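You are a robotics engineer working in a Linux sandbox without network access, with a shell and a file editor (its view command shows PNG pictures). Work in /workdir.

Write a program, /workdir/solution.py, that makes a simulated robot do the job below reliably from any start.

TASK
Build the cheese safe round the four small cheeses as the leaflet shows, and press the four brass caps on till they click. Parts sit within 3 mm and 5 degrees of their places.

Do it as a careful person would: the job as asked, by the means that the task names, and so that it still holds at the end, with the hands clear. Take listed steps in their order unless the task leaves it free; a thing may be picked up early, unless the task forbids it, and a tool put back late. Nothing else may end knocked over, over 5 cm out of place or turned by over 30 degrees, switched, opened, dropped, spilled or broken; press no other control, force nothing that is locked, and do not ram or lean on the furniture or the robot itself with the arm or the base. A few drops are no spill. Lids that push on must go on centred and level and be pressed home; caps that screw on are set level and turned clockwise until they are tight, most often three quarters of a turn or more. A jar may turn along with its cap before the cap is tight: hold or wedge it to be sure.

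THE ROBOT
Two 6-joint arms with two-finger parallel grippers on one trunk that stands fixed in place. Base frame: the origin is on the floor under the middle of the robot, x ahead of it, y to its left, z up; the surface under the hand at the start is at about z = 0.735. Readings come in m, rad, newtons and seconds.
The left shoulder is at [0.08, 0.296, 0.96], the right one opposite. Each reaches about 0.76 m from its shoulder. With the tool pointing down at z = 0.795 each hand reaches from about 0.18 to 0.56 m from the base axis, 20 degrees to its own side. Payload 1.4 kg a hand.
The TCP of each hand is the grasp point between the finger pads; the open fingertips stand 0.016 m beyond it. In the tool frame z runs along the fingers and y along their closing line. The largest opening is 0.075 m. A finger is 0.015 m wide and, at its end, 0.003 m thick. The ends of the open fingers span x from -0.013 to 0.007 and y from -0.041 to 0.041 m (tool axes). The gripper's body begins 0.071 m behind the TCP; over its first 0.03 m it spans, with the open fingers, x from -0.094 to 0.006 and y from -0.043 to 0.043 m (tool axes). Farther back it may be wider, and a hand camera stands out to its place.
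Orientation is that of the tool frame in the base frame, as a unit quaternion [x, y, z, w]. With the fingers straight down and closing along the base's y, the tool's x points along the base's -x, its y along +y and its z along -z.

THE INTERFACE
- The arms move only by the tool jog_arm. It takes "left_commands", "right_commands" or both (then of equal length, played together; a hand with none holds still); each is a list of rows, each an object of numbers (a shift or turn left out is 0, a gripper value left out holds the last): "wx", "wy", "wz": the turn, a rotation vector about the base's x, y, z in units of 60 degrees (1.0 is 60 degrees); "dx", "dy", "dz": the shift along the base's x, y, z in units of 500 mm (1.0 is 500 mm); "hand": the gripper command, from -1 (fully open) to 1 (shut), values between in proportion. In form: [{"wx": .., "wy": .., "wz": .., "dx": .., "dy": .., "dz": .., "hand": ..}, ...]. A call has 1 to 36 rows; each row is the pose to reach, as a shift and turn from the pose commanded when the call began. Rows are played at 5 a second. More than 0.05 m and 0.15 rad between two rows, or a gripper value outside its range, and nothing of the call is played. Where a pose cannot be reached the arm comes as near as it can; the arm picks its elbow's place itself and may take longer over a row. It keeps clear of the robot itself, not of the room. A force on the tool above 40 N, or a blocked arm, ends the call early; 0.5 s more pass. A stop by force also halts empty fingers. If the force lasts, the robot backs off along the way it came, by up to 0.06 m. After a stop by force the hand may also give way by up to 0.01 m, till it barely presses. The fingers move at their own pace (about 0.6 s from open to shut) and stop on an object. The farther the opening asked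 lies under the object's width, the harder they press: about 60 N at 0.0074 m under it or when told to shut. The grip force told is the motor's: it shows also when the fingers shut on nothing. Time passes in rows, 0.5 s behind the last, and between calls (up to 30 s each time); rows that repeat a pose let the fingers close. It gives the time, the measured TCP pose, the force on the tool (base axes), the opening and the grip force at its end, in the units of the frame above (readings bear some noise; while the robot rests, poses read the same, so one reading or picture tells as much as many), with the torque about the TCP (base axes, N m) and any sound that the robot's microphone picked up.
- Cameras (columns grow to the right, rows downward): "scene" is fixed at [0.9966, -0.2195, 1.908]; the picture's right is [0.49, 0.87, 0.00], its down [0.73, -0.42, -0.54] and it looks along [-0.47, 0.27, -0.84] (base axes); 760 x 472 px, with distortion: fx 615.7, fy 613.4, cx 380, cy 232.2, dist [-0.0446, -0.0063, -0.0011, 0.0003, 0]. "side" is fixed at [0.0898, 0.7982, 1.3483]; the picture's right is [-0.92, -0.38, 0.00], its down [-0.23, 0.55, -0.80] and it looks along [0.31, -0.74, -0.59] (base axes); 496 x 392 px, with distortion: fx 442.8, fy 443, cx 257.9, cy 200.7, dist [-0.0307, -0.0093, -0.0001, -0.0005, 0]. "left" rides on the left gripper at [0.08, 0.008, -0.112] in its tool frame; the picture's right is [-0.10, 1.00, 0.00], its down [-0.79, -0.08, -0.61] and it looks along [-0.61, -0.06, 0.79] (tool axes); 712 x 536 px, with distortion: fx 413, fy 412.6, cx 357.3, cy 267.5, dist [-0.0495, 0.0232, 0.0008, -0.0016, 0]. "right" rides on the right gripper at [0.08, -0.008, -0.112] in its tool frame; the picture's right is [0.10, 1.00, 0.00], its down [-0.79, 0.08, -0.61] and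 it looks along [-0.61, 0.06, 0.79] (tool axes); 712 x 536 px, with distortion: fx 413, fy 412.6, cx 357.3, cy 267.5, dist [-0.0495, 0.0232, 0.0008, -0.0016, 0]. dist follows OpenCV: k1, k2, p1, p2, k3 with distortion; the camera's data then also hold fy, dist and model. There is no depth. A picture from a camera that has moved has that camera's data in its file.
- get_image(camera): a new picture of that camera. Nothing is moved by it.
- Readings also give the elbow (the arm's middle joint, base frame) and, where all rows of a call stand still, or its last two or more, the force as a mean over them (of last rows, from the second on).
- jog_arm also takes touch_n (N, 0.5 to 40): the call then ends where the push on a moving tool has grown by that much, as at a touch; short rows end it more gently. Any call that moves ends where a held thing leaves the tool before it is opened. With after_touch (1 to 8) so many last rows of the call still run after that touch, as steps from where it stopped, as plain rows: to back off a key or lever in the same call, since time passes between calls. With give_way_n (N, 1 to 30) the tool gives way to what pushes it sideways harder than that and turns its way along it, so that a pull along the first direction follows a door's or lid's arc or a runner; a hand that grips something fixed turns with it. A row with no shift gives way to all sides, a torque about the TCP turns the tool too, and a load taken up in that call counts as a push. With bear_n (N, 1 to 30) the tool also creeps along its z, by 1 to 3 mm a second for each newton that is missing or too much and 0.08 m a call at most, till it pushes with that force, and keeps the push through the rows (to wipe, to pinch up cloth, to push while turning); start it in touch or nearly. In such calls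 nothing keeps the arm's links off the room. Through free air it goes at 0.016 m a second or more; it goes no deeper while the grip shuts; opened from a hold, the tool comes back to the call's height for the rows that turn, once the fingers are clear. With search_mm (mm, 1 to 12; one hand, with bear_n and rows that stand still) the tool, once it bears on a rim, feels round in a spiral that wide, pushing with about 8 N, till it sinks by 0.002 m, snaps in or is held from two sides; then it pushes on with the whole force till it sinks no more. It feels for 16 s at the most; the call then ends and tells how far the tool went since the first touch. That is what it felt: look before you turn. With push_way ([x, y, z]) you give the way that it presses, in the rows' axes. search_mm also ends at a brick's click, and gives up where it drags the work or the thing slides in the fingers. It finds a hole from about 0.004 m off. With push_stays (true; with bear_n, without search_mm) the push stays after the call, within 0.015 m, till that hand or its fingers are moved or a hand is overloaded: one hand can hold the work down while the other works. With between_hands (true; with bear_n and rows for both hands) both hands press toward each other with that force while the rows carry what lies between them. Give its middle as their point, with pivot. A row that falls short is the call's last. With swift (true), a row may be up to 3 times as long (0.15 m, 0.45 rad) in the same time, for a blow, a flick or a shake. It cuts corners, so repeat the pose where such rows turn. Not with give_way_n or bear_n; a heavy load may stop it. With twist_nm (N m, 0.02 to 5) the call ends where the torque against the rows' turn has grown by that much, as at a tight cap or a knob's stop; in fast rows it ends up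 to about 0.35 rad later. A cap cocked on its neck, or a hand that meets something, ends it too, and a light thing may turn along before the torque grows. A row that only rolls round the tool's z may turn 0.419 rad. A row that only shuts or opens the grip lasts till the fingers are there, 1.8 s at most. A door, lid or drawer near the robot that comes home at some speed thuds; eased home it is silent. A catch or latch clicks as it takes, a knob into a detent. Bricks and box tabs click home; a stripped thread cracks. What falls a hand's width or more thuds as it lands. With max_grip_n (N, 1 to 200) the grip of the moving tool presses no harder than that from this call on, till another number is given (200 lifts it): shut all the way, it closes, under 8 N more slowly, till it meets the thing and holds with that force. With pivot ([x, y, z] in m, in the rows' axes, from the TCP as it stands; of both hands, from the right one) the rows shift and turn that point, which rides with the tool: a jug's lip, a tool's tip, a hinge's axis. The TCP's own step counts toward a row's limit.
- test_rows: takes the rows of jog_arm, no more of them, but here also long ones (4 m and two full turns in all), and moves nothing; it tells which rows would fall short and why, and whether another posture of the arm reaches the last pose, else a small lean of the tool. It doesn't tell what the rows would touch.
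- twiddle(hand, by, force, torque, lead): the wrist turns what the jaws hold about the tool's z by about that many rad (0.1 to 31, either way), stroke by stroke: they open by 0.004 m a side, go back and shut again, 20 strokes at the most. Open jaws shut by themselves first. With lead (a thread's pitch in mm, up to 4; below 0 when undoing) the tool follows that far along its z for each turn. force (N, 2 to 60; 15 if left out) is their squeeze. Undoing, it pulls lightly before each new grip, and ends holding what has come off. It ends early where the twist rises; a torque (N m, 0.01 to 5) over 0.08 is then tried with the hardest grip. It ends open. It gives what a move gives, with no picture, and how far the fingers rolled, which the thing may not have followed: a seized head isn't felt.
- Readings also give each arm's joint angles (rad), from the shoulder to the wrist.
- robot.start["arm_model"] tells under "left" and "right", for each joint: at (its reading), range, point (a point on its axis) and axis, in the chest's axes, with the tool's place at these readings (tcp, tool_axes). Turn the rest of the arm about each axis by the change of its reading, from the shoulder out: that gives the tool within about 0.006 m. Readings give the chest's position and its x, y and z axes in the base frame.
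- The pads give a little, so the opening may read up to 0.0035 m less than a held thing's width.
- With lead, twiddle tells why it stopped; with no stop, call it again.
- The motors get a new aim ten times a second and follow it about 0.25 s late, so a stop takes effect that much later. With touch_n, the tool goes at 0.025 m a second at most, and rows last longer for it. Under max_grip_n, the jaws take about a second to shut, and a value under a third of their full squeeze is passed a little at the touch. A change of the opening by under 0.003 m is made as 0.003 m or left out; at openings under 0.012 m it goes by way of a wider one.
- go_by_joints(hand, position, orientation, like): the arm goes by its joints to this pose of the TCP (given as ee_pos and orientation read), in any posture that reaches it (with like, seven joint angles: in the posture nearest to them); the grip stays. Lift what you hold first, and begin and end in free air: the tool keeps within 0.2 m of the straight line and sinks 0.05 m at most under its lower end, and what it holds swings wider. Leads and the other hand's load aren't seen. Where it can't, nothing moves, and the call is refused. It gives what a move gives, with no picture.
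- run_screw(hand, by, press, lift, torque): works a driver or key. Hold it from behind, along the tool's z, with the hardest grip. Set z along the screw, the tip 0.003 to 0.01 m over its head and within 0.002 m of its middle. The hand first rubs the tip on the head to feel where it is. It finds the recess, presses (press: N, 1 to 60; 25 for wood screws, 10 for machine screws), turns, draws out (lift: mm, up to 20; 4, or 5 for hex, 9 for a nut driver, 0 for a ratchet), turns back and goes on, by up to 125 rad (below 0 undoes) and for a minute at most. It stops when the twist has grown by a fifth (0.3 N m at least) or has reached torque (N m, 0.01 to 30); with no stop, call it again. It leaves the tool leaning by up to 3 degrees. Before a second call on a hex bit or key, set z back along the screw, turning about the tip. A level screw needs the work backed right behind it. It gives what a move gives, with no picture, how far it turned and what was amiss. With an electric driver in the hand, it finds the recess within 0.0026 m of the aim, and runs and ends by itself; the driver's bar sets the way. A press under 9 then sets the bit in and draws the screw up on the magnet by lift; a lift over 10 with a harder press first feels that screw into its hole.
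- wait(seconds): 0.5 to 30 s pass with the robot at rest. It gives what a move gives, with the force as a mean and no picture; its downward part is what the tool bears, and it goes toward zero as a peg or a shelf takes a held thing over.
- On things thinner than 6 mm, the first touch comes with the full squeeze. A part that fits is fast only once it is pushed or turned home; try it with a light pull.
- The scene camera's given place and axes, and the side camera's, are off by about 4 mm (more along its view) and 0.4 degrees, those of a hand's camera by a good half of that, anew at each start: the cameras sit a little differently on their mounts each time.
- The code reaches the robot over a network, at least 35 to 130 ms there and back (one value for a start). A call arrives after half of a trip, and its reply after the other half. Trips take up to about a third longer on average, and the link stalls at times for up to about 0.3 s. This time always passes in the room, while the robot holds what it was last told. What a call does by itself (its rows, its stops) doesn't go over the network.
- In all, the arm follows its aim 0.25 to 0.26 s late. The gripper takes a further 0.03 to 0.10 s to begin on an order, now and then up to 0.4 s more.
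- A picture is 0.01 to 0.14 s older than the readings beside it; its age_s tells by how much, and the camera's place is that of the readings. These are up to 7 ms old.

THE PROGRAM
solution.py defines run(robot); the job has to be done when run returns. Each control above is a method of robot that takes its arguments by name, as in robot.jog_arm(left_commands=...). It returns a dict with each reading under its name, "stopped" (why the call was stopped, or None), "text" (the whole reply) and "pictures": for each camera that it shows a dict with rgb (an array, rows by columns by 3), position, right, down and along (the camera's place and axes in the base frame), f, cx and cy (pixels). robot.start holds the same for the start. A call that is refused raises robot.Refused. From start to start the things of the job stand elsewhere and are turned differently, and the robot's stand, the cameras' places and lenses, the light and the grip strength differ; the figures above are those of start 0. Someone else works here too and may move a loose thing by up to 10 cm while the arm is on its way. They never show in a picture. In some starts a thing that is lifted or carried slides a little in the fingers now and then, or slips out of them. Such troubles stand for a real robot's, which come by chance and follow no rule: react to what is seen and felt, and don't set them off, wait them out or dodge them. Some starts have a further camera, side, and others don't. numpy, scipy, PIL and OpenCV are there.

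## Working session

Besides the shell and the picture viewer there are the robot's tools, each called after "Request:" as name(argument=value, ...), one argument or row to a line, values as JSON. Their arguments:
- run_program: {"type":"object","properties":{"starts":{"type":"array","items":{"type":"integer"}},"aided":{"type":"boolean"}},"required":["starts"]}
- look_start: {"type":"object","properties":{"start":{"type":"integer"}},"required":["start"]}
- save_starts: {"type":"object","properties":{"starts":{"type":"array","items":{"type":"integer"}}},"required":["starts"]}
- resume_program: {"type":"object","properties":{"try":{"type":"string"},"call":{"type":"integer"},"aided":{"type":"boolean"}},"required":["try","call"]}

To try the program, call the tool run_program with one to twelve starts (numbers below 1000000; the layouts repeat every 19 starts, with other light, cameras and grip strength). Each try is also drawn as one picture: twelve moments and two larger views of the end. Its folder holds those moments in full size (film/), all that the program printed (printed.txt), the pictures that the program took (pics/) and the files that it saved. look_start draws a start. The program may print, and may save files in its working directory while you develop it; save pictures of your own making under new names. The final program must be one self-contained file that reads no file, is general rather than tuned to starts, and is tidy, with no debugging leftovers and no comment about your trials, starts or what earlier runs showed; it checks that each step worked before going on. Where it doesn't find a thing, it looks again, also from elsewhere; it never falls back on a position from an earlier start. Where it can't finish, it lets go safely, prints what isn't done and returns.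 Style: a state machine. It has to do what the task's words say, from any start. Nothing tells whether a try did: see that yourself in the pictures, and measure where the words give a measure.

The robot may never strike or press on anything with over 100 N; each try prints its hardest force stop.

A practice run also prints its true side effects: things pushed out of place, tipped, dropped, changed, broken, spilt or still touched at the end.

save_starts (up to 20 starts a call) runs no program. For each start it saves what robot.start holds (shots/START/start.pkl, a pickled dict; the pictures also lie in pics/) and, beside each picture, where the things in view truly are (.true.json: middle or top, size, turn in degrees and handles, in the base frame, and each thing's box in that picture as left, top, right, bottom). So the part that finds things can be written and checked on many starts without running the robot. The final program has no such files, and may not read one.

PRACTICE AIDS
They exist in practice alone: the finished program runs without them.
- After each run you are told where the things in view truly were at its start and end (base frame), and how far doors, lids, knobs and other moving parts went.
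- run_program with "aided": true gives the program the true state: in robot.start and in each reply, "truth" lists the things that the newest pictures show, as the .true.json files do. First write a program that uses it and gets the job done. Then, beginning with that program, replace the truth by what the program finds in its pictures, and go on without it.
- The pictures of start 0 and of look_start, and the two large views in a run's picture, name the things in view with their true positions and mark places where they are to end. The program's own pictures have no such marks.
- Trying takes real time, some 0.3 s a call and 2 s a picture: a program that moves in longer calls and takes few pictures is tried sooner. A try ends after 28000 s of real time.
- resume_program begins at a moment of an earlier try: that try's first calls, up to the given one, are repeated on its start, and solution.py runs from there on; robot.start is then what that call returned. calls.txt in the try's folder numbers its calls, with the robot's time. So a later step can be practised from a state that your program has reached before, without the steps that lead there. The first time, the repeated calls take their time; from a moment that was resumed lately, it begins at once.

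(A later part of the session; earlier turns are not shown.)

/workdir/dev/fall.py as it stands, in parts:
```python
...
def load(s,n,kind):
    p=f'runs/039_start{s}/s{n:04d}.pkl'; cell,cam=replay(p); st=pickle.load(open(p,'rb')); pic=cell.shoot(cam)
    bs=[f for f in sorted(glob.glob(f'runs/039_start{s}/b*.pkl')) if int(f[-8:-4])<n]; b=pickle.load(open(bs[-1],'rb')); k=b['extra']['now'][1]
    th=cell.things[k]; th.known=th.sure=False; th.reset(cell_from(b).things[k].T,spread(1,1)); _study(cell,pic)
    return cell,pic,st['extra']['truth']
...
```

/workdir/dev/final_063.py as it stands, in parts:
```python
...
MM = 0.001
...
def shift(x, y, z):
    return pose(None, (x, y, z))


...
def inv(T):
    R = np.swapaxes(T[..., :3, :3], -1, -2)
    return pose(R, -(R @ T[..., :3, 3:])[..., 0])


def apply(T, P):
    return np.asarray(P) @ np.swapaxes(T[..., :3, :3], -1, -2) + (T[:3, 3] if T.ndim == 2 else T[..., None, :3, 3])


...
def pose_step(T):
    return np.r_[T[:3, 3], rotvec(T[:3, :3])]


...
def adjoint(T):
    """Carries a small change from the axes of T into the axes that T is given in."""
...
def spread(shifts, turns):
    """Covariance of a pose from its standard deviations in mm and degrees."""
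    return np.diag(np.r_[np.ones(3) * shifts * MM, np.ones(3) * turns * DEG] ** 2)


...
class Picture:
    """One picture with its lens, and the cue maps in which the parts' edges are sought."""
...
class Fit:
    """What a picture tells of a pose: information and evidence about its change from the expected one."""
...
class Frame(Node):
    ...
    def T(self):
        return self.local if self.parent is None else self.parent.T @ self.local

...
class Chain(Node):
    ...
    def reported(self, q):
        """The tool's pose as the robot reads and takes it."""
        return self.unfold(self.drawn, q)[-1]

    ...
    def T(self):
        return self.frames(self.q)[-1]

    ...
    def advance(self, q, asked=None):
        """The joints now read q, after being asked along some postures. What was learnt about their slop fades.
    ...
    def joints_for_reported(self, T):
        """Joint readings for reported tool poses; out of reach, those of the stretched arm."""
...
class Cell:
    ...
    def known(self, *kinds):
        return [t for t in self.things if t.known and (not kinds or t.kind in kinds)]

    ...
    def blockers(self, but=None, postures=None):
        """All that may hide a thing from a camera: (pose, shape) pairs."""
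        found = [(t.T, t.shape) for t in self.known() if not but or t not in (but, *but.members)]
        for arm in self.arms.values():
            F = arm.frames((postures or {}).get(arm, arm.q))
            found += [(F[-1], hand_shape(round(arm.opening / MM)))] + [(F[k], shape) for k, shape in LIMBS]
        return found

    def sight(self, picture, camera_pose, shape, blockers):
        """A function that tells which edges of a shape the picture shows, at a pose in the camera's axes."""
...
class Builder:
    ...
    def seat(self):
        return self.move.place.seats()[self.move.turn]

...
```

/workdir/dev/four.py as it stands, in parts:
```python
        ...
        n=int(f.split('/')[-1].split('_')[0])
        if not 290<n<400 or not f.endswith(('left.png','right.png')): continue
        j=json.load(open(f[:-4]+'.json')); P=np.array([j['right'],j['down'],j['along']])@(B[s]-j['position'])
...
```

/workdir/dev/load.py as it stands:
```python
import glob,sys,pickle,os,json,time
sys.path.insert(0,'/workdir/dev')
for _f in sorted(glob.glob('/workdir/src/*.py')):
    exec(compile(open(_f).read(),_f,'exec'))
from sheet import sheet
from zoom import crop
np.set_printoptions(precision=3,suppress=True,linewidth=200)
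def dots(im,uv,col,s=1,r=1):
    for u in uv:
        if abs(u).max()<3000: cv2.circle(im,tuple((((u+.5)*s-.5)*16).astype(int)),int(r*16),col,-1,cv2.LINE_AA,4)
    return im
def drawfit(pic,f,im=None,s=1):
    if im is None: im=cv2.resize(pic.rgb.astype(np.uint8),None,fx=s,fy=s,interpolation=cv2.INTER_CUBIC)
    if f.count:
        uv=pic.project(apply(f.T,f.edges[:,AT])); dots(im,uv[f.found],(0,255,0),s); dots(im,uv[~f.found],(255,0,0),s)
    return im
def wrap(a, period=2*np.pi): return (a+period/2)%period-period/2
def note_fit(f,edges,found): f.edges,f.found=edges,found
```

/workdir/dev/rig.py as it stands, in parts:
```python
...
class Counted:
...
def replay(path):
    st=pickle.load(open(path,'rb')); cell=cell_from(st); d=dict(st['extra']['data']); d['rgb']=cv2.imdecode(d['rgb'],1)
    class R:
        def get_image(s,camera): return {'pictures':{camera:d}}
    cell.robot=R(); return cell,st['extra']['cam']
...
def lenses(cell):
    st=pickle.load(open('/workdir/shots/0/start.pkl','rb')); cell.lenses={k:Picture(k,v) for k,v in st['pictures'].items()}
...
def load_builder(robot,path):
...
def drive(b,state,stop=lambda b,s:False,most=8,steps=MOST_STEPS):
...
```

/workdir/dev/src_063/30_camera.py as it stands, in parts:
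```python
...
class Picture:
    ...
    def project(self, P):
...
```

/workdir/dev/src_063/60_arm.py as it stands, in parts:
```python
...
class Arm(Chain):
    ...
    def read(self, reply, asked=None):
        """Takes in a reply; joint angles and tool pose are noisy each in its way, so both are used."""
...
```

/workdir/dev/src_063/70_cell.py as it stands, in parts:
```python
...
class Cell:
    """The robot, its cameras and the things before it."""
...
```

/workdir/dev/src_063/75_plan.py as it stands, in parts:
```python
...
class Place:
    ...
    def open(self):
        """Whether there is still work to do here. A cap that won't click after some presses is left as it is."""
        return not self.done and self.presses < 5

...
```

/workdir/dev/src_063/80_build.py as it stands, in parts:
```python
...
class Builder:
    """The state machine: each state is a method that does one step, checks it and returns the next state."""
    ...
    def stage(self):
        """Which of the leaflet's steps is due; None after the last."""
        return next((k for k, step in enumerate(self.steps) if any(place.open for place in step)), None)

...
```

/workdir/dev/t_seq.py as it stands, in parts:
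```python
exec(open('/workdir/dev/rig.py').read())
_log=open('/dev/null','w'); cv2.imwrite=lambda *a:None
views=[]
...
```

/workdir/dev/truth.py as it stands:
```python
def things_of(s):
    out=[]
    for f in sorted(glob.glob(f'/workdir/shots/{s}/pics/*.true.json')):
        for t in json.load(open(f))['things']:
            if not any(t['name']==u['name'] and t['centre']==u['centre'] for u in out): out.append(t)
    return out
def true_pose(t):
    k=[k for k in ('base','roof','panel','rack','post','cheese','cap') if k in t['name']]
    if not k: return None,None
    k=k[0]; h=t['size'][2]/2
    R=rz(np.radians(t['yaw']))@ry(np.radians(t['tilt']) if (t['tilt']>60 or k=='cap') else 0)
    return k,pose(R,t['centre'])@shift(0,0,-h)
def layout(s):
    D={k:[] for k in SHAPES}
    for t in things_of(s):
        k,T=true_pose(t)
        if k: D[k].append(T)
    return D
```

```bash
cd /workdir && cat > solution.py <<'E'
exec(open('/workdir/dev/rig.py').read())
def run(robot):
    b=Builder(Cell(Counted(robot))); Builder.finish=lambda s:None
    drive(b,b.begin,lambda b,s: bool(b.steps) and b.stage()==5 or b.mishaps>=5,most=24)
E
sed -n 30,102p src/25_parts.py; sed -n 1,102p src/75_plan.py
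```

```text
    middles = np.arange(-5, 6) * 10.4
    slats = np.vstack([line((-55, y, DECK), (55, y, DECK), (0, -1, 0), UP, LIGHT if y < 55 else ANY, 9) for y in middles + 3.5])
    slats = slats[np.abs(np.linalg.norm(np.abs(slats[:, :2]) / MM - RING, axis=1) - 23) > 5]
    ends = [line((55.6, y - 3, DECK), (55.6, y + 3, DECK), (-1, 0, 0), UP, ANY)[:1] for y in middles]
    out = circle(1 / MM, 0, BRASS, count=20)[:, AT]
    rings = [samples((out * r + (RING, RING, z)) * MM, np.cross(UP, out), out * (22.9 - r) + UP * (11.5 - z), out * side, BRASS)
             for r, z, side in ((23.8, DECK, 1), (22, 14, 1), (22, DECK, -1), (23.8, 14, -1))]
    peg = drum((7, DECK), (7, 46), (4.5, 49), sides=16)
    return Shape([box(55.5, 55.5, (0, DECK)), peg], all_round([slats] + ends, (0, 2)) + all_round(rings))


def cheese_shape(cue):
    body = drum((18.3, 0), (20.5, 8), (20.5, 18), (18.3, 26), sides=20)
    return Shape([body], [circle(18.2, 26, ANY), circle(18.2, 0, ANY, facing=-UP)], [(body, cue)], rough=0.7)


def post_shape(whole):
    out, edges = (1, 0, 0), [line((11, 11, SHOULDER), (11, 11, POST_TOP), (-1, -1, 0), (0, 0, 0), ANY, 8)]
    for s in (1, -1):
        edges += [line((11, 3.2 * s, SHOULDER), (11, 3.2 * s, POST_TOP), (0, s, 0), out, LIGHT, 8),
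                  line((11, 3.2 * s, POST_TOP), (11, 11 * s, POST_TOP), (-1, 0, 0), UP, ANY),
                  line((11, 3.2 * s, POST_TOP), (6, 3.2 * s, POST_TOP), (0, s, 0), UP, ANY),
                  line((11, 3.2 * s, SHOULDER), (11, 11 * s, SHOULDER), UP, out, ANY, 2.5)]
    pin, foot = drum((3.9, POST_TOP), (3.9, 145.6), (1.8, 148), sides=16), box(6, 6, (0, SHOULDER))
    return Shape([box(11, 11, (SHOULDER, POST_TOP)), foot, pin], all_round(edges), [(pin, BRASS)] + [(foot, ANY)] * whole)


def panel_shape():
    half, tip, top, edges = 58.25, 63.5, 109, []
    pane = np.array([(46.3, 6, 13.5), (46.3, 6, 96), (-46.3, 6, 96), (-46.3, 6, 13.5)])
    for s in (1, -1):
        face, end, back = np.array([0, s, 0]), np.array([1, 0, 0]), (0, -s, 0)
        edges += [line((0, 6 * s, top), (half, 6 * s, top), back, UP, GREEN, 7),
                  line((half, 6 * s, top), (half, 2 * s, top), -end, UP, GREEN),
                  line((0, 6 * s, 0), (half, 6 * s, 0), UP, face, GREEN, 7)]
        for x, y in ((half, 6 * s), (tip, 2.55 * s)):
            edges += [line((x, y, 5), (x, y, top - 5), *sides, GREEN, 11) for sides in ((back, end), (-end, face))]
    edges += [line(a, b, np.cross((0, 1, 0), b - a), (0, 1, 0), GREEN, 9) for a, b in zip(pane, np.roll(pane, -1, 0))]
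    bars = [box(half, 6, (0, 13)), box(half, 6, (96, top))]
    bars += [box((a * s, b * s), thick, (0, top)) for s in (1, -1) for a, b, thick in ((46.3, half, 6), (half, tip, 2.55))]
    return Shape(bars + [box(half, 0.2, (0, top))], all_round(edges, (0, 2)), painted=bars)


def roof_shape():
    hip = Solid(np.array([(*(c * r), z) for c in CORNERS for r, z in ((56, PLATE), (45.1, 23))]) * MM)
    knob = drum((10, 31), (13, 35), (13, 44), (11.5, 47), (6, 49), sides=20)
    holes = [circle(5.1, PLATE, LIGHT, at=SOCKET * c, hole=True, count=12) for c in CORNERS]
    ridges = [line((r, -r, z), (r, r, z), inward, facing, ANY, 16) for r, z, inward, facing in
              ((86, PLATE, -UP, (1, 0, 0)), (56, PLATE, UP, unit((1, 0, 0.2))), (45.1, 23, (-1, 0, 0), unit((1, 0, 0.2))))]
    plate = box(86, 86, (0, PLATE))
    return Shape([plate, hip, drum((8, 23), (8, 31)), knob], all_round(ridges) + holes, [(plate, GLOSSY), (knob, ANY)])


def cap_shape(hole):
    body = drum((9, 0), (9, 15.4), (6.2, 20), (1, 24), sides=20)
    return Shape([body], [circle(4.9, 0, ANY, hole=True, count=10, facing=-0.3 * UP)] * hole, [(body, SHINY)])


def leaflet_shape():
    """The card leans back from its lower edge, which runs along y."""
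    corners = np.array([(0, 210, 5), (0, -210, 5), (149, -210, 262), (149, 210, 262)])
    card = Solid(np.vstack([corners, corners + (3, 0, -2)]) * MM)
    foot = box((0, 190), 210, (0, 3))
    struts = Solid(np.vstack([card.corners, foot.corners]) * (1, 0.5, 1))
    edges = [line(corners[k], corners[(k + 1) % 4], corners.mean(0) - corners[k], (0, 0, 0), ANY, 14) for k in (1, 2, 3)]
    return Shape([card, foot, struts], edges + [oblong(95, 210, 3, WHITE, at=(95, 0), pitch=10)], rough=1.5)


def slab_shape(half_x, half_y, height):
    body = box(half_x, half_y, (0, height))
    return Shape([body], [], [(body, DARK)])




# ---------------------------------------------------------------- the places in the safe

ENTRIES = {"rack": RECESS, "cheese": 3, "post": SHOULDER, "panel": POST_TOP - SHOULDER, "roof": 23, "cap": 11}


class Place:
    """Where one part belongs: a pose on a thing that is there before it."""

    fall = 0.016            # a fall this deep counts as much as a tight grip

    def __init__(self, kind, carrier, at, turn=0.0):
        self.kind, self.carrier, self.thing, self.done, self.presses = kind, carrier, None, False, 0
        self.local = pose(rz(turn), np.array(at) * MM)
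        self.turns = about_z({"panel": 2, "cheese": 24, "cap": 24}.get(kind, 4))
        self.entry = ENTRIES[kind] * MM             # how high above its seat it first meets the safe
        self.proud = 0.006 * (kind == "cap")        # how high it may stand until it is pressed on
        self.shorts = np.array({"panel": (0, 8, 16, 24, 32, 48), "cap": (0, 5)}.get(kind, (0,))) * MM
        self.near = 0.034 if kind == "panel" else 0.014                 # how high above its entry it is clear of the safe
        self.slack = {"panel": 0.056, "cap": 0.010}.get(kind, 0.004)    # from how high it goes down by itself

    @property
    def open(self):
        """Whether there is still work to do here. A cap that won't click after some presses is left as it is."""
        return not self.done and self.presses < 5

    def holds(self, thing):
        """Whether a part is in this place or over it, if only askew."""
        return np.linalg.norm((thing.T - self.seats()[0])[:2, 3]) < 0.025

    def suits(self, offset):
        """Whether a part that is off the seat by this much sits in it."""
        level = np.linalg.norm(offset[3:5]) < {"cheese": 4.5, "cap": 12}.get(self.kind, 2.2) * DEG
        return level and np.linalg.norm(offset[:2]) < 2.8 * MM and offset[2] < self.proud + 2.2 * MM

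    def fill(self, thing, seat):
        self.thing, thing.home, self.done, base = thing, True, self.kind != "cap", self.carrier.thing
        if self.kind in ("post", "panel"):
            thing.reset(inv(base.T) @ seat, spread(0.3, 0.3), base)
            base.carry(base.members + [thing])

    def empty(self):
        self.carrier.thing.carry([t for t in self.carrier.thing.members if t is not self.thing])
        self.thing.home, self.thing, self.done = False, None, False

    def seats(self):
        """The poses in which the part is right. It may be let go above them, by one of the shorts."""
        T = self.carrier.thing.T if self.carrier.thing else self.carrier.seats()[0]
        return T @ self.local @ self.turns


class Slot(Place):
    """Where a post or a panel stood at first, and can be put back."""

    def __init__(self, row, local):
        super().__init__(ROWS[row.kind][0], SimpleNamespace(thing=row), local[:3, 3] / MM, heading(local[:3, 0]))
        self.entry, self.shorts, self.near, self.slack = row.shape.high[2] - local[2, 3], np.zeros(1), 0.014, 0.005

    def fill(self, thing, seat):
        thing.reset(inv(self.carrier.thing.T) @ seat, spread(0.7, 0.6), self.carrier.thing)


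def free_slots(cell, thing):
    slots = [Slot(row, local) for row in cell.known(*ROWS) for local in ROWS[row.kind][1] if ROWS[row.kind][0] == thing.kind]
    others = [t for t in cell.known(thing.kind) if t is not thing]
    return [slot for slot in slots if all(apart(slot.seats()[0], t.T)[0] > 0.03 for t in others)]


class Station:
    """Free spots on the table, where a part is put down to be taken anew."""

    entry, shorts, fall = 0.0, np.array([1, 4, 7]) * MM, 0.003

    def __init__(self, poses):
        self.poses = poses

    def seats(self):
        return self.poses


def yard(base, *things):
    """Spots on the bare table: under and between things that lie on it, and from them to the base."""
    feet = np.vstack([base.middle] + [apply(t.T, (t.shape.high - 0.015) * np.c_[CORNERS, np.zeros(4)]) for t in things])
    sides, grid = ConvexHull(feet[:, :2]).equations, spots(np.arange(0.24, 0.7, 0.02), np.arange(-0.5, 0.5, 0.02), TABLE)
    return grid[(grid[:, :2] @ sides[:, :2].T + sides[:, 2]).max(1) < 0]


def places(base):
    """All places, step by step as the leaflet has them."""
    ground = SimpleNamespace(thing=base)
    rack = Place("rack", ground, (0, 0, BASE_TOP - RECESS))
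    cheeses = [Place("cheese", rack, (*RING * c, DECK)) for c in CORNERS]
    posts = [Place("post", ground, (*SOCKET * c, BASE_TOP - SHOULDER)) for c in CORNERS]
    panels = [Place("panel", ground, (*SOCKET * (CORNERS[k - 1] + CORNERS[k]) / 2, BASE_TOP), (k + 1) * np.pi / 2)
              for k in range(4)]
    eaves = BASE_TOP - SHOULDER + POST_TOP
    roof = Place("roof", ground, (0, 0, eaves))
    caps = [Place("cap", ground, (*SOCKET * c, eaves + PLATE + 1)) for c in CORNERS]
    return [[rack], cheeses, posts, panels, [roof], caps]
```

Request:
run_program(
  starts=[6843],
  aided=true,
)

```text
start 6843: the program ran to its end; ended at 976 s after 501 calls; force stops 0; side effects: none; picture: runs/065_start6843/film.png
truly, at the start (base frame, m): marble base middle [0.482, 0.047, 0.749], turned -90.0 degrees; grooved post middle [0.613, 0.35, 0.815], turned -93.0 degrees; grooved post middle [0.611, 0.298, 0.815], turned -93.0 degrees; grooved post middle [0.608, 0.246, 0.815], turned -93.0 degrees; grooved post middle [0.606, 0.194, 0.815], turned -93.0 degrees; slatted rack middle [0.571, -0.136, 0.759], turned -90.0 degrees; small round cheese middle [0.353, 0.105, 0.756], turned -151.0 degrees; small round cheese middle [0.44, 0.175, 0.748], turned -174.0 degrees; small round cheese middle [0.305, 0.174, 0.756], turned 83.0 degrees; small round cheese middle [0.33, -0.058, 0.756], turned 120.0 degrees; mesh panel middle [0.333, 0.287, 0.794], turned -90.0 degrees; mesh panel middle [0.383, 0.287, 0.794], turned -90.0 degrees; mesh panel middle [0.433, 0.287, 0.794], turned -90.0 degrees; mesh panel middle [0.483, 0.287, 0.794], turned -90.0 degrees; green roof middle [0.408, -0.308, 0.759], turned 89.0 degrees; brass acorn cap middle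 [0.36, -0.129, 0.744], turned 23.0 degrees
truly, at the end (base frame, m): marble base middle [0.482, 0.047, 0.749], turned -90.0 degrees; grooved post middle [0.552, -0.023, 0.821], turned -90.0 degrees; grooved post middle [0.412, 0.117, 0.821], turned -90.0 degrees; grooved post middle [0.552, 0.117, 0.821], turned -179.0 degrees; grooved post middle [0.412, -0.023, 0.821], turned -90.0 degrees; slatted rack middle [0.482, 0.047, 0.781], turned -90.0 degrees; small round cheese middle [0.453, 0.077, 0.78], turned 179.0 degrees; small round cheese middle [0.451, 0.016, 0.78], turned 141.0 degrees; small round cheese middle [0.512, 0.076, 0.78], turned -80.0 degrees; small round cheese middle [0.512, 0.016, 0.78], turned 133.0 degrees; mesh panel middle [0.553, 0.047, 0.817], turned -90.0 degrees; mesh panel middle [0.412, 0.046, 0.817], turned 90.0 degrees; mesh panel middle [0.481, 0.117, 0.817], turned 0.0 degrees; mesh panel middle [0.481, -0.023, 0.817], turned -180.0 degrees; green roof middle [0.481, 0.047, 0.897], turned 90.0 degrees; brass acorn cap middle [0.36, -0.129, 0.744], turned 23.0 degrees
```

```bash
cd /workdir && cp dev/final_063.py solution.py; ls runs | tail -2
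```

```text
064_start842024
065_start6843
```

```bash
cd /workdir && grep -n "move roof" runs/065_start6843/log.txt; n=$(grep "move roof" runs/065_start6843/log.txt | head -1 | tr -d '[' | cut -d']' -f1); bash dev/lg.sh 065_start6843 $n 600 | cut -c1-190; cat src/40_fit.py | sed -n 1,200p
```

```text
609:[471] move roof right 0.5 [ 0.4  -0.31  0.74] Place tilt 30 30 [0.48 0.05 0.87] [ 0.  0. 41.] 0.0
/workdir/runs/065_start6843
[471] look left 0.2s base0 .81 panel2 .78
[471] offset [ 0.51 0.4 -0.08 -0.26 -0.22 0.04] ERR -0.7 -0.4 0.4 yaw 0.0 tilt 0.3/0.0
[471] == choose
[471] move roof right 0.5 [ 0.4 -0.31 0.74] Place tilt 30 30 [0.48 0.05 0.87] [ 0. 0. 41.] 0.0
[471] == reach
[474] look right 0.2s roof0 .97 base0 .86
[474] reach True True 0.1 0.0
[474] == grasp
[476] look right 0.2s roof0 .96 base0 .90
[478] grasp miss [-0.24 -0.47 -0.41] opening 25.3
[480] look right 0.2s roof0 .98 base0 .87
[480] in hand [-0.28 0.14 -0.6 0.11 -0.09 -0.22]
[480] == reconsider
[480] reconsider Place [0.48 0.05 0.87] 0 0.0
[480] == carry
[483] look right 0.1s roof0 .96
[483] offset [ 1.31 0.44 56.97 0.69 -0.35 0.16] ERR 0.2 0.2 1.5 yaw 0.2 tilt 0.8/1.0
[486] look left 0.2s base0 .92 roof0 .99
[486] offset [-1.54 -0.93 30.85 -0.38 0.89 0.17] ERR -0.2 0.2 1.3 yaw 0.2 tilt 1.0/1.0
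[487] look right 0.1s roof0 .98
[487] offset [-1.54 -0.93 30.84 -0.39 0.9 0.17] ERR -0.2 0.2 1.3 yaw 0.2 tilt 1.0/1.0
[487] doubt 0.3673598123719609
[487] == lower
[491] look left 0.2s base0 .89 roof0 .98
[491] offset [ 0.37 1.51 30.51 0.71 -0.59 0. ] ERR 0.1 0.2 1.0 yaw -0.0 tilt 0.9/1.0
[492] look right 0.1s roof0 .97
[492] offset [ 0.37 1.51 30.51 0.7 -0.59 0. ] ERR 0.1 0.2 1.0 yaw -0.0 tilt 0.9/1.0
[492] miss [-0.23 0.94 -0.01] 7.5
[493] nod [-1.21 -0.22 -4.54] [-1.2 -1.72 -2.96]
[493] == press_home
[494] press [-1.32 -2.01 -0.66 -0.2 0.36 0. ] [-0.73 -0.8 3.96]
[496] look left 0.2s roof0 .99 base0 .88
[496] offset [-0.08 -0.3 2.53 0.05 -0.14 0.1 ] ERR 0.9 -0.3 2.0 yaw 0.1 tilt 0.1/0.0
[497] look right 0.1s roof0 .98
[497] offset [-0.14 -0.29 2.56 0.04 -0.13 0.07] ERR 0.8 -0.3 2.1 yaw 0.1 tilt 0.1/0.0
[497] == release
[499] == inspect
[500] look left 0.2s roof0 .97 base0 .88
[500] offset [-0.03 -0.32 1.73 -0.09 -0.07 0.14] ERR 0.9 -0.3 2.2 yaw 0.1 tilt 0.1/0.0
[501] look right 0.2s roof0 .95 base0 .91
[501] offset [-0.22 -0.31 1.77 -0.03 -0.04 0.16] ERR 0.8 -0.3 2.3 yaw 0.2 tilt 0.0/0.0
[501] == choose

# ---------------------------------------------------------------- fitting a shape to a picture

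class Outline:
    """Edge samples of a shape at a pose T in the camera's axes, as they fall in the picture."""

    def __init__(self, picture, edges, T):
        self.edges, self.cue = edges, edges[:, CUE].astype(int)
        P = apply(T, edges[:, AT])
        self.uv = picture.project(P)
        along = unit(picture.project(P + 1e-4 * edges[:, ALONG] @ T[:3, :3].T) - self.uv)
        normal = np.c_[-along[:, 1], along[:, 0]]
        inward = picture.project(P + 1e-4 * edges[:, INWARD] @ T[:3, :3].T) - self.uv
        self.normal = normal * np.where((normal * inward).sum(1) < 0, -1, 1)[:, None]
        n = self.normal * picture.focal / P[:, 2:]
        pull = np.c_[n, -(n * P[:, :2]).sum(1) / P[:, 2]] @ T[:3, :3]
        self.slope = np.c_[pull, np.cross(edges[:, AT], pull)]      # pixels along the normal per change of pose

    def weigh(self, root):
        """For a doubt of root times its transpose: how each sample moves with it, and how much each should count.
        The few samples that alone fix some direction count for more."""
        slope = self.slope @ root
        say = (slope @ np.linalg.inv(slope.T @ slope + np.eye(6) * len(slope) * 0.05) * slope).sum(1) + 1e-9
        return slope, 0.4 / len(say) + 0.6 * say / say.sum()


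def search_pose(picture, edges, T, root, rng):
    """Coarse to fine random search for the pose, among those that the doubt allows, whose edges show best."""
    edges = edges[::max(1, len(edges) // 130)]
    outline = Outline(picture, edges, T)
    slope, weight = outline.weigh(root)
    gram = slope.T @ (slope * weight[:, None])
    reach = np.sqrt(np.trace(gram))
    if reach < 1.2:
        return T
    levels = [w for w in (12, 8, 5, 3, 2, 1.5) if w <= max(1.5, 0.6 * reach)]
    z = np.vstack([np.zeros((1, 6)), rng.normal(size=(int(np.clip(120 * reach, 300, 1800)), 6)) * 1.25])
    for width in levels + [1.5]:
        d = z @ root.T
        R = T[:3, :3] @ Rotation.from_rotvec(d[:, 3:]).as_matrix()
        P = edges[:, AT] @ R.transpose(0, 2, 1) + apply(T, d[:, :3])[:, None]
        uv = picture.project(P.astype(np.float32))
        step = contrast(picture.cues(width / 2 if width > 2 else 0), outline.cue,
                        uv + outline.normal * width, uv - outline.normal * width)
        step[np.any((uv < 1) | (uv > picture.size - 2), -1)] = 0.15
        order = np.argsort(0.006 * (z ** 2).sum(1) - step @ weight)
        best = z[order[:24]]
        jitter = np.linalg.cholesky(np.linalg.inv(gram * (3.0 / width) ** 2 + np.eye(6) * 3))
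        z = np.vstack([best, np.repeat(best, 18, 0) + rng.normal(size=(24 * 18, 6)) @ jitter.T])
    return T @ step_pose(root @ best[0])


def find_edges(picture, outline, reach):
    """For each sample: the distance to the likeliest edge along its normal, and how clear that edge is."""
    s = np.arange(-np.ceil(reach) - 2, np.ceil(reach) + 2.1, 0.5)
    path = outline.uv + s[:, None, None] * outline.normal
    beside = np.c_[-outline.normal[:, 1], outline.normal[:, 0]]
    colour = sum(pick(picture.rgb, path + beside * k) for k in (-1.0, 0.0, 1.0)) / 3
    change = np.linalg.norm(colour[3:] + colour[2:-1] - colour[1:-2] - colour[:-3], axis=2) / 2
    middle, s = (path[1:-2] + path[2:-1]) / 2, (s[1:-2] + s[2:-1]) / 2
    clear = contrast(picture.cues(0), outline.cue, middle + 1.5 * outline.normal, middle - 1.5 * outline.normal)
    clear = np.maximum(clear, np.minimum(change / 25, 0.7 * (outline.cue == ANY) + 0.45 * (outline.cue >= GLOSSY)))
    peak = np.zeros(change.shape, bool)
    peak[1:-1] = (change[1:-1] >= change[2:]) & (change[1:-1] > change[:-2]) & (change[1:-1] > 3)
    merit = peak * clear * np.sqrt(np.minimum(change, 30)) * np.exp(-(s[:, None] / reach) ** 2)
    k, i = np.clip(merit.argmax(0), 1, len(s) - 2), np.arange(len(outline.uv))
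    a, b, c = change[k - 1, i], change[k, i], change[k + 1, i]
    offset = s[k] + 0.5 * np.clip(0.5 * (a - c) / np.minimum(a - 2 * b + c, -1e-6), -1, 1)
    return offset, np.where(merit[k, i] > 0, np.clip((clear[k, i] - 0.1) / 0.5, 0, 1), 0)


class Fit:
    """What a picture tells of a pose: information and evidence about its change from the expected one."""

    def __init__(self, picture, visible, expected, cov, rng, rough=0.25 * MM):
        self.T, self.share, self.count, self.surprise = expected, 0.0, 0, 0.0
        edges = visible(expected)
        if len(edges) < 8:
            return
        root = np.linalg.cholesky(cov + np.eye(6) * 1e-14)
        T = search_pose(picture, edges, expected, root, rng)
        prior, glare = np.linalg.inv(cov + np.eye(6) * 1e-14), 0.0
        blur = np.hypot(1, rough * picture.focal[0] / np.percentile(apply(T, edges[:, AT])[:, 2], 25))
        for turn, reach in enumerate(np.array([2, 1, 0.5, 0]) + 1.5 * blur):
            if turn < 2:
                edges = visible(T)
                if len(edges) < 8:
                    return
            outline = Outline(picture, edges, T)
            offset, clear = find_edges(picture, outline, reach)
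            now = pose_step(inv(expected) @ T)
            wanted = offset + outline.slope @ now
            for _ in range(4):
                weight = clear / (1 + ((wanted - outline.slope @ now - glare) / (0.4 * reach)) ** 2) ** 2
                weight /= (0.35 * blur) ** 2 * (3 + weight.sum() / 25)       # neighbouring samples share their errors
                common = weight / (weight.sum() + (0.3 * blur) ** -2)        # all edges may show a little too far out or in
                pull = (outline.slope - common @ outline.slope) * weight[:, None]
                self.information, self.evidence = pull.T @ outline.slope, pull.T @ wanted
                now = np.linalg.solve(prior + self.information, self.evidence)
                glare = common @ (wanted - outline.slope @ now)
            T = expected @ step_pose(now)
        miss = np.abs(wanted - outline.slope @ now - glare)
        found = (clear > 0.3) & (miss < blur)
        note_fit(self, edges, found)
        self.T, self.count, self.share = T, len(edges), found @ outline.weigh(root)[1]
        self.surprise, self.misfit = now @ prior @ now, np.where(found, miss / blur, 1).mean()
```

```bash
cd /workdir && cmp solution.py dev/final_063.py && echo final-in-place; cat > dev/t_roof.py <<'E'
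exec(open('/workdir/dev/rig.py').read())
class R: start=None; Refused=Exception
b,state=load_builder(R(),'065_start6843/b0487.pkl'); cell=b.cell
_log=open('/dev/null','w')
base=cell.known('base')[0]; roof=cell.known('roof')[0]; seat=b.seat(); rng=np.random.default_rng(0)
def pic(n):
    f=glob.glob('runs/064_start6843/pics/%03d_*.png'%n)[0]; d=json.load(open(f[:-4]+'.json')); d['rgb']=cv2.imread(f)[:,:,::-1]; return Picture(f.split('_')[-1][:-4],d)
const={}
for n in (486,487):
    c,cam=replay('runs/065_start6843/s%04d.pkl'%n); p=Picture(cam,c.robot.get_image(cam)['pictures'][cam]); a=c.arms[cam]; const[cam]=inv(a.reported(a.q))@p.given; cell.lenses[cam]=p
N=sorted(int(f.split('/')[-1].split('_')[0]) for f in glob.glob('runs/064_start6843/pics/*.png') if f.endswith(('left.png','right.png')))
N=[n for n in N if int(sys.argv[1])<=n<=int(sys.argv[2])]
roof.local=roof.local.copy()
for i,n in enumerate(N[:-1]):
    p=pic(n); 
    if p.camera!='left': continue
    p2=pic(N[i+1])
    if p2.camera!='right': continue
    for q in (p,p2):
        a=cell.arms[q.camera]; a.advance(a.joints_for_reported(q.given@inv(const[q.camera])))
    eye=cell.cameras['left'].T
    if np.linalg.norm(roof.T[:2,3]-seat[:2,3])>0.03: print(n,'far'); continue
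    def fit(t,looks,T,cov,blk): return Fit(p,cell.sight(p,eye,looks,blk),T,cov,rng,t.shape.rough)
    fb=fit(base,base.looks,inv(eye)@base.T,spread(5,1.2),cell.blockers(base))
    A=adjoint(inv(shift(0,0,0)))
    fr=fit(roof,roof.looks,inv(eye)@roof.T,spread(5,4),cell.blockers(roof))
    off=pose_step(inv(fb.T@inv(base.T)@seat)@fr.T)*U; off[5]=(off[5]+45)%90-45
    s='%d base %.2f n%d roof %.2f n%d  off %s  Fz'%(n,fb.share,fb.count,fr.share,fr.count,off)
    P=[]
    for m in base.members:
        f=fit(m,m.shape,fb.T@m.local,spread(np.array([.7,.7,2]),1.5),cell.blockers(m))
        if f.count>25 and m.kind=='post':
            tip=(apply(inv(fb.T)@f.T,(0,0,.148))-apply(m.local,(0,0,.148)))/MM
            P.append('%s %.2f %s'%(np.sign(m.local[:2,3]).astype(int),f.share,np.round(tip,1)))
    print(s,' | '.join(P))
E
OMP_NUM_THREADS=1 timeout 500 python3 dev/t_roof.py 495 720
```

```text
final-in-place
496 far
500 far
507 far
516 far
520 far
536 base 0.83 n290 roof 0.98 n231  off [ 8.64 -2.77 28.02 -0.58  2.59 -0.05]  Fz [-1  1] 0.88 [-0.3 -0.1 -0.1]
539 base 0.45 n336 roof 0.93 n227  off [-4.85 -9.17 26.9   0.12  1.06  0.95]  Fz [-1  1] 0.61 [-17.   -0.8  -0.8] | [1 1] 0.60 [ 2.4 -1.6 -0.2]
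542 base 0.78 n302 roof 0.98 n227  off [ 6.98 -1.99 30.52 -0.56  2.54 -0.01]  Fz [-1  1] 0.94 [-0.6 -0.1  0.1]
546 base 0.83 n260 roof 0.99 n230  off [ 8.13 -0.39 24.37  0.06  1.41 -0.16]  Fz [-1  1] 0.95 [-1.1 -0.   0.4]
549 base 0.85 n255 roof 0.99 n233  off [ 4.57 -0.01 24.4  -0.07  1.84 -0.11]  Fz [-1  1] 0.90 [-0.8 -0.2  0.3]
554 base 0.74 n249 roof 0.99 n235  off [ 7.29  1.46 24.59  0.5   1.02 -0.26]  Fz [-1  1] 0.79 [-0.7 -0.   0.6]
562 base 0.72 n254 roof 0.95 n228  off [ 3.22 -1.78 29.83 -0.01  2.12 -0.11]  Fz [-1  1] 0.80 [-0.8  0.2  0.5]
568 base 0.71 n191 roof 0.99 n228  off [-2.1   0.31 21.19  0.57 -0.91  0.08]  Fz [-1  1] 0.64 [-5.7  0.8 -1.2]
572 base 0.66 n207 roof 0.97 n230  off [ 1.64 -0.59 20.71  0.28  0.12  0.08]  Fz [-1  1] 0.90 [-6.6  1.  -2.4]
575 base 0.69 n187 roof 0.98 n230  off [ 1.83 -0.02 19.64  0.52 -0.06  0.23]  Fz [-1  1] 0.87 [-6.1  0.9 -2.8]
581 base 0.75 n244 roof 0.99 n234  off [ 5.48 -0.29 26.4   0.68  1.46 -0.01]  Fz [-1  1] 0.93 [-0.9  0.2  1. ]
589 base 0.79 n253 roof 0.98 n232  off [ 6.42 -2.43 27.29  0.63  2.17  0.13]  Fz [-1  1] 0.95 [-0.3  0.2  0.3]
595 base 0.70 n184 roof 0.96 n233  off [-2.75 -0.18 19.9   0.89 -0.84  0.37]  Fz [-1  1] 0.84 [-3.9  1.  -0.4]
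600 base 0.79 n241 roof 0.99 n238  off [ 3.93 -0.54 26.99  0.85  1.61  0.34]  Fz [-1  1] 0.90 [-0.8  0.2  1.1]
609 base 0.77 n477 roof 0.96 n175  off [12.66 -0.76 19.66  0.85  4.93  0.77]  Fz [-1 -1] 0.82 [ 0.5 -0.4 -0.3] | [-1  1] 0.93 [-0.4  0.2  0.2]
612 base 0.46 n351 roof 0.91 n226  off [-12.59   2.42  30.1   -0.27   0.07  -1.76]  Fz [-1  1] 0.54 [-3.5  4.  -1.4] | [1 1] 0.74 [ 1.2 -2.2 -0.6]
616 base 0.44 n324 roof 0.96 n227  off [-7.88 -3.69 24.43  1.4  -1.22 -1.  ]  Fz [-1  1] 0.88 [-16.7   1.4  -0.4] | [1 1] 0.65 [ 2.4 -4.3  1.6]
621 base 0.40 n320 roof 0.88 n226  off [-6.6  -2.14 25.07  0.63  0.9  -0.64]  Fz [-1  1] 0.87 [-16.7   1.    1.4] | [1 1] 0.53 [ 4.  -3.7  1.2]
646 base 0.46 n348 roof 0.67 n205  off [ 6.05 -3.4  29.24 -0.4   6.02 -2.94]  Fz [-1  1] 0.93 [-0.8 -3.5  3.8] | [1 1] 0.26 [5.5 1.7 1. ]
649 base 0.58 n418 roof 0.71 n241  off [ 7.36 -5.49 23.07 -1.72  1.8  -1.77]  Fz [-1  1] 0.80 [ 0.5 -0.6 -0.7] | [1 1] 0.56 [ 0.9  1.9 -1.1]
652 base 0.62 n411 roof 0.99 n202  off [-2.15 -4.49 26.24  0.72  1.1   0.5 ]  Fz [-1 -1] 0.53 [ 4.6 -2.  -1.4] | [-1  1] 0.75 [-7.2  1.6 -1.7]
657 base 0.71 n418 roof 0.99 n201  off [ 0.09 -2.35 30.86  1.98  1.82  0.53]  Fz [-1  1] 0.86 [-1.4  0.5  1.6]
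662 base 0.69 n413 roof 0.99 n210  off [ 1.95 -0.92 28.2   1.63  2.86  0.38]  Fz [-1  1] 0.87 [-1.4  0.6  1.6]
670 base 0.43 n348 roof 0.61 n206  off [ 5.08 -4.19 29.88 -0.54  5.35 -4.05]  Fz [-1  1] 0.93 [-2.  -3.1  2.6] | [1 1] 0.82 [12.6  7.  -1.2]
673 base 0.72 n414 roof 0.98 n202  off [ 1.84 -4.08 30.87  1.02  3.24  0.14]  Fz [-1  1] 0.89 [-1.2  0.6  1.4]
677 base 0.74 n381 roof 0.99 n205  off [ 2.88 -3.29 23.99  2.07  2.57  0.31]  Fz [-1  1] 0.85 [-1.1  0.4  1.2]
682 base 0.68 n391 roof 0.98 n208  off [ 2.53 -0.03 28.68  1.59  2.59  0.52]  Fz [-1  1] 0.83 [-1.8  1.   1.6]
690 base 0.69 n348 roof 0.69 n226  off [ 5.24 -6.26 31.47  0.07  1.96 -3.17]  Fz [-1  1] 0.89 [-0.   0.2  1.4]
693 base 0.42 n337 roof 0.62 n230  off [-8.34 -6.14 32.48 -0.19  1.25 -2.75]  Fz [-1  1] 0.68 [-16.1   4.7  -2. ] | [1 1] 0.57 [ 2.3 -2.7  0.6]
697 base 0.48 n305 roof 0.67 n230  off [-19.7   12.44  30.96  -2.09  -3.14  -3.18]  Fz [-1  1] 0.44 [0.5 0.5 0.1] | [1 1] 0.90 [ 0.3 -0.1 -0. ]
702 base 0.40 n291 roof 0.45 n236  off [-8.59  2.54 21.87  0.    1.24 -6.02]  Fz [-1  1] 0.39 [-4.  -3.7  1.6] | [1 1] 0.77 [ 2.5 -2.  -0.7]
710 base 0.59 n328 roof 0.73 n234  off [ 6.46 -6.75 30.13  0.16  1.34 -3.24]  Fz [-1  1] 0.86 [1.7 0.2 0.9]
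713 base 0.44 n337 roof 0.75 n230  off [-11.76  -3.66  33.2   -0.28   1.03  -3.23]  Fz [-1  1] 0.83 [-16.9   2.5   0.5] | [1 1] 0.67 [ 2.8 -5.1  1.6]
717 base 0.43 n292 roof 0.61 n233  off [-7.74 -6.79 23.32  0.43 -0.31 -1.93]  Fz [-1  1] 0.43 [ 0.   0.2 -0. ] | [1 1] 0.67 [ 3.  -4.7  1.1]
```

```bash
cd /workdir && sed -e 's/^N=\[n for n in N if.*/N=sum([[int(a),N[N.index(int(a))+1]] for a in sys.argv[1:]],[]); tiles=[]/' dev/t_roof.py > dev/t_roof2.py && cat >> dev/t_roof2.py <<'E'
    im=cv2.resize(p.rgb.astype(np.uint8),None,fx=2.5,fy=2.5,interpolation=cv2.INTER_CUBIC); drawfit(p,fb,im,2.5); drawfit(p,fr,im,2.5)
    c=(p.project(apply(fb.T,np.array([[0,0,.09]])))[0]*2.5).astype(int); x=np.clip(c[0]-440,0,im.shape[1]-880); y=np.clip(c[1]-330,0,im.shape[0]-660)
    t=im[y:y+660,x:x+880].copy(); cv2.putText(t,str(n),(5,25),0,.9,(255,255,0),2); tiles.append(t)
cv2.imwrite('v/roofc.png',np.vstack([np.hstack(tiles[i:i+2]) for i in range(0,len(tiles),2)])[:,:,::-1])
E
OMP_NUM_THREADS=1 timeout 500 python3 dev/t_roof2.py 536 575 609 677
```

```text
536 base 0.85 n281 roof 0.98 n229  off [ 6.86 -2.63 29.97 -0.59  2.56 -0.11]  Fz [-1  1] 0.88 [-0.8 -0.   0.4]
575 base 0.77 n182 roof 0.98 n229  off [-2.82  0.17 20.52  0.47 -0.9   0.06]  Fz [-1  1] 0.81 [0.9 0.1 1.2]
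609 base 0.74 n474 roof 0.96 n173  off [ 9.45  0.05 23.76 -0.03  4.3   0.1 ]  Fz [-1 -1] 0.91 [ 0.6 -0.3 -0.2] | [-1  1] 0.94 [-1.1  2.7  0.5]
677 base 0.75 n384 roof 0.99 n206  off [ 2.32 -2.97 24.9   1.84  2.4   0.32]  Fz [-1  1] 0.83 [-1.3  0.7  1.2]
```

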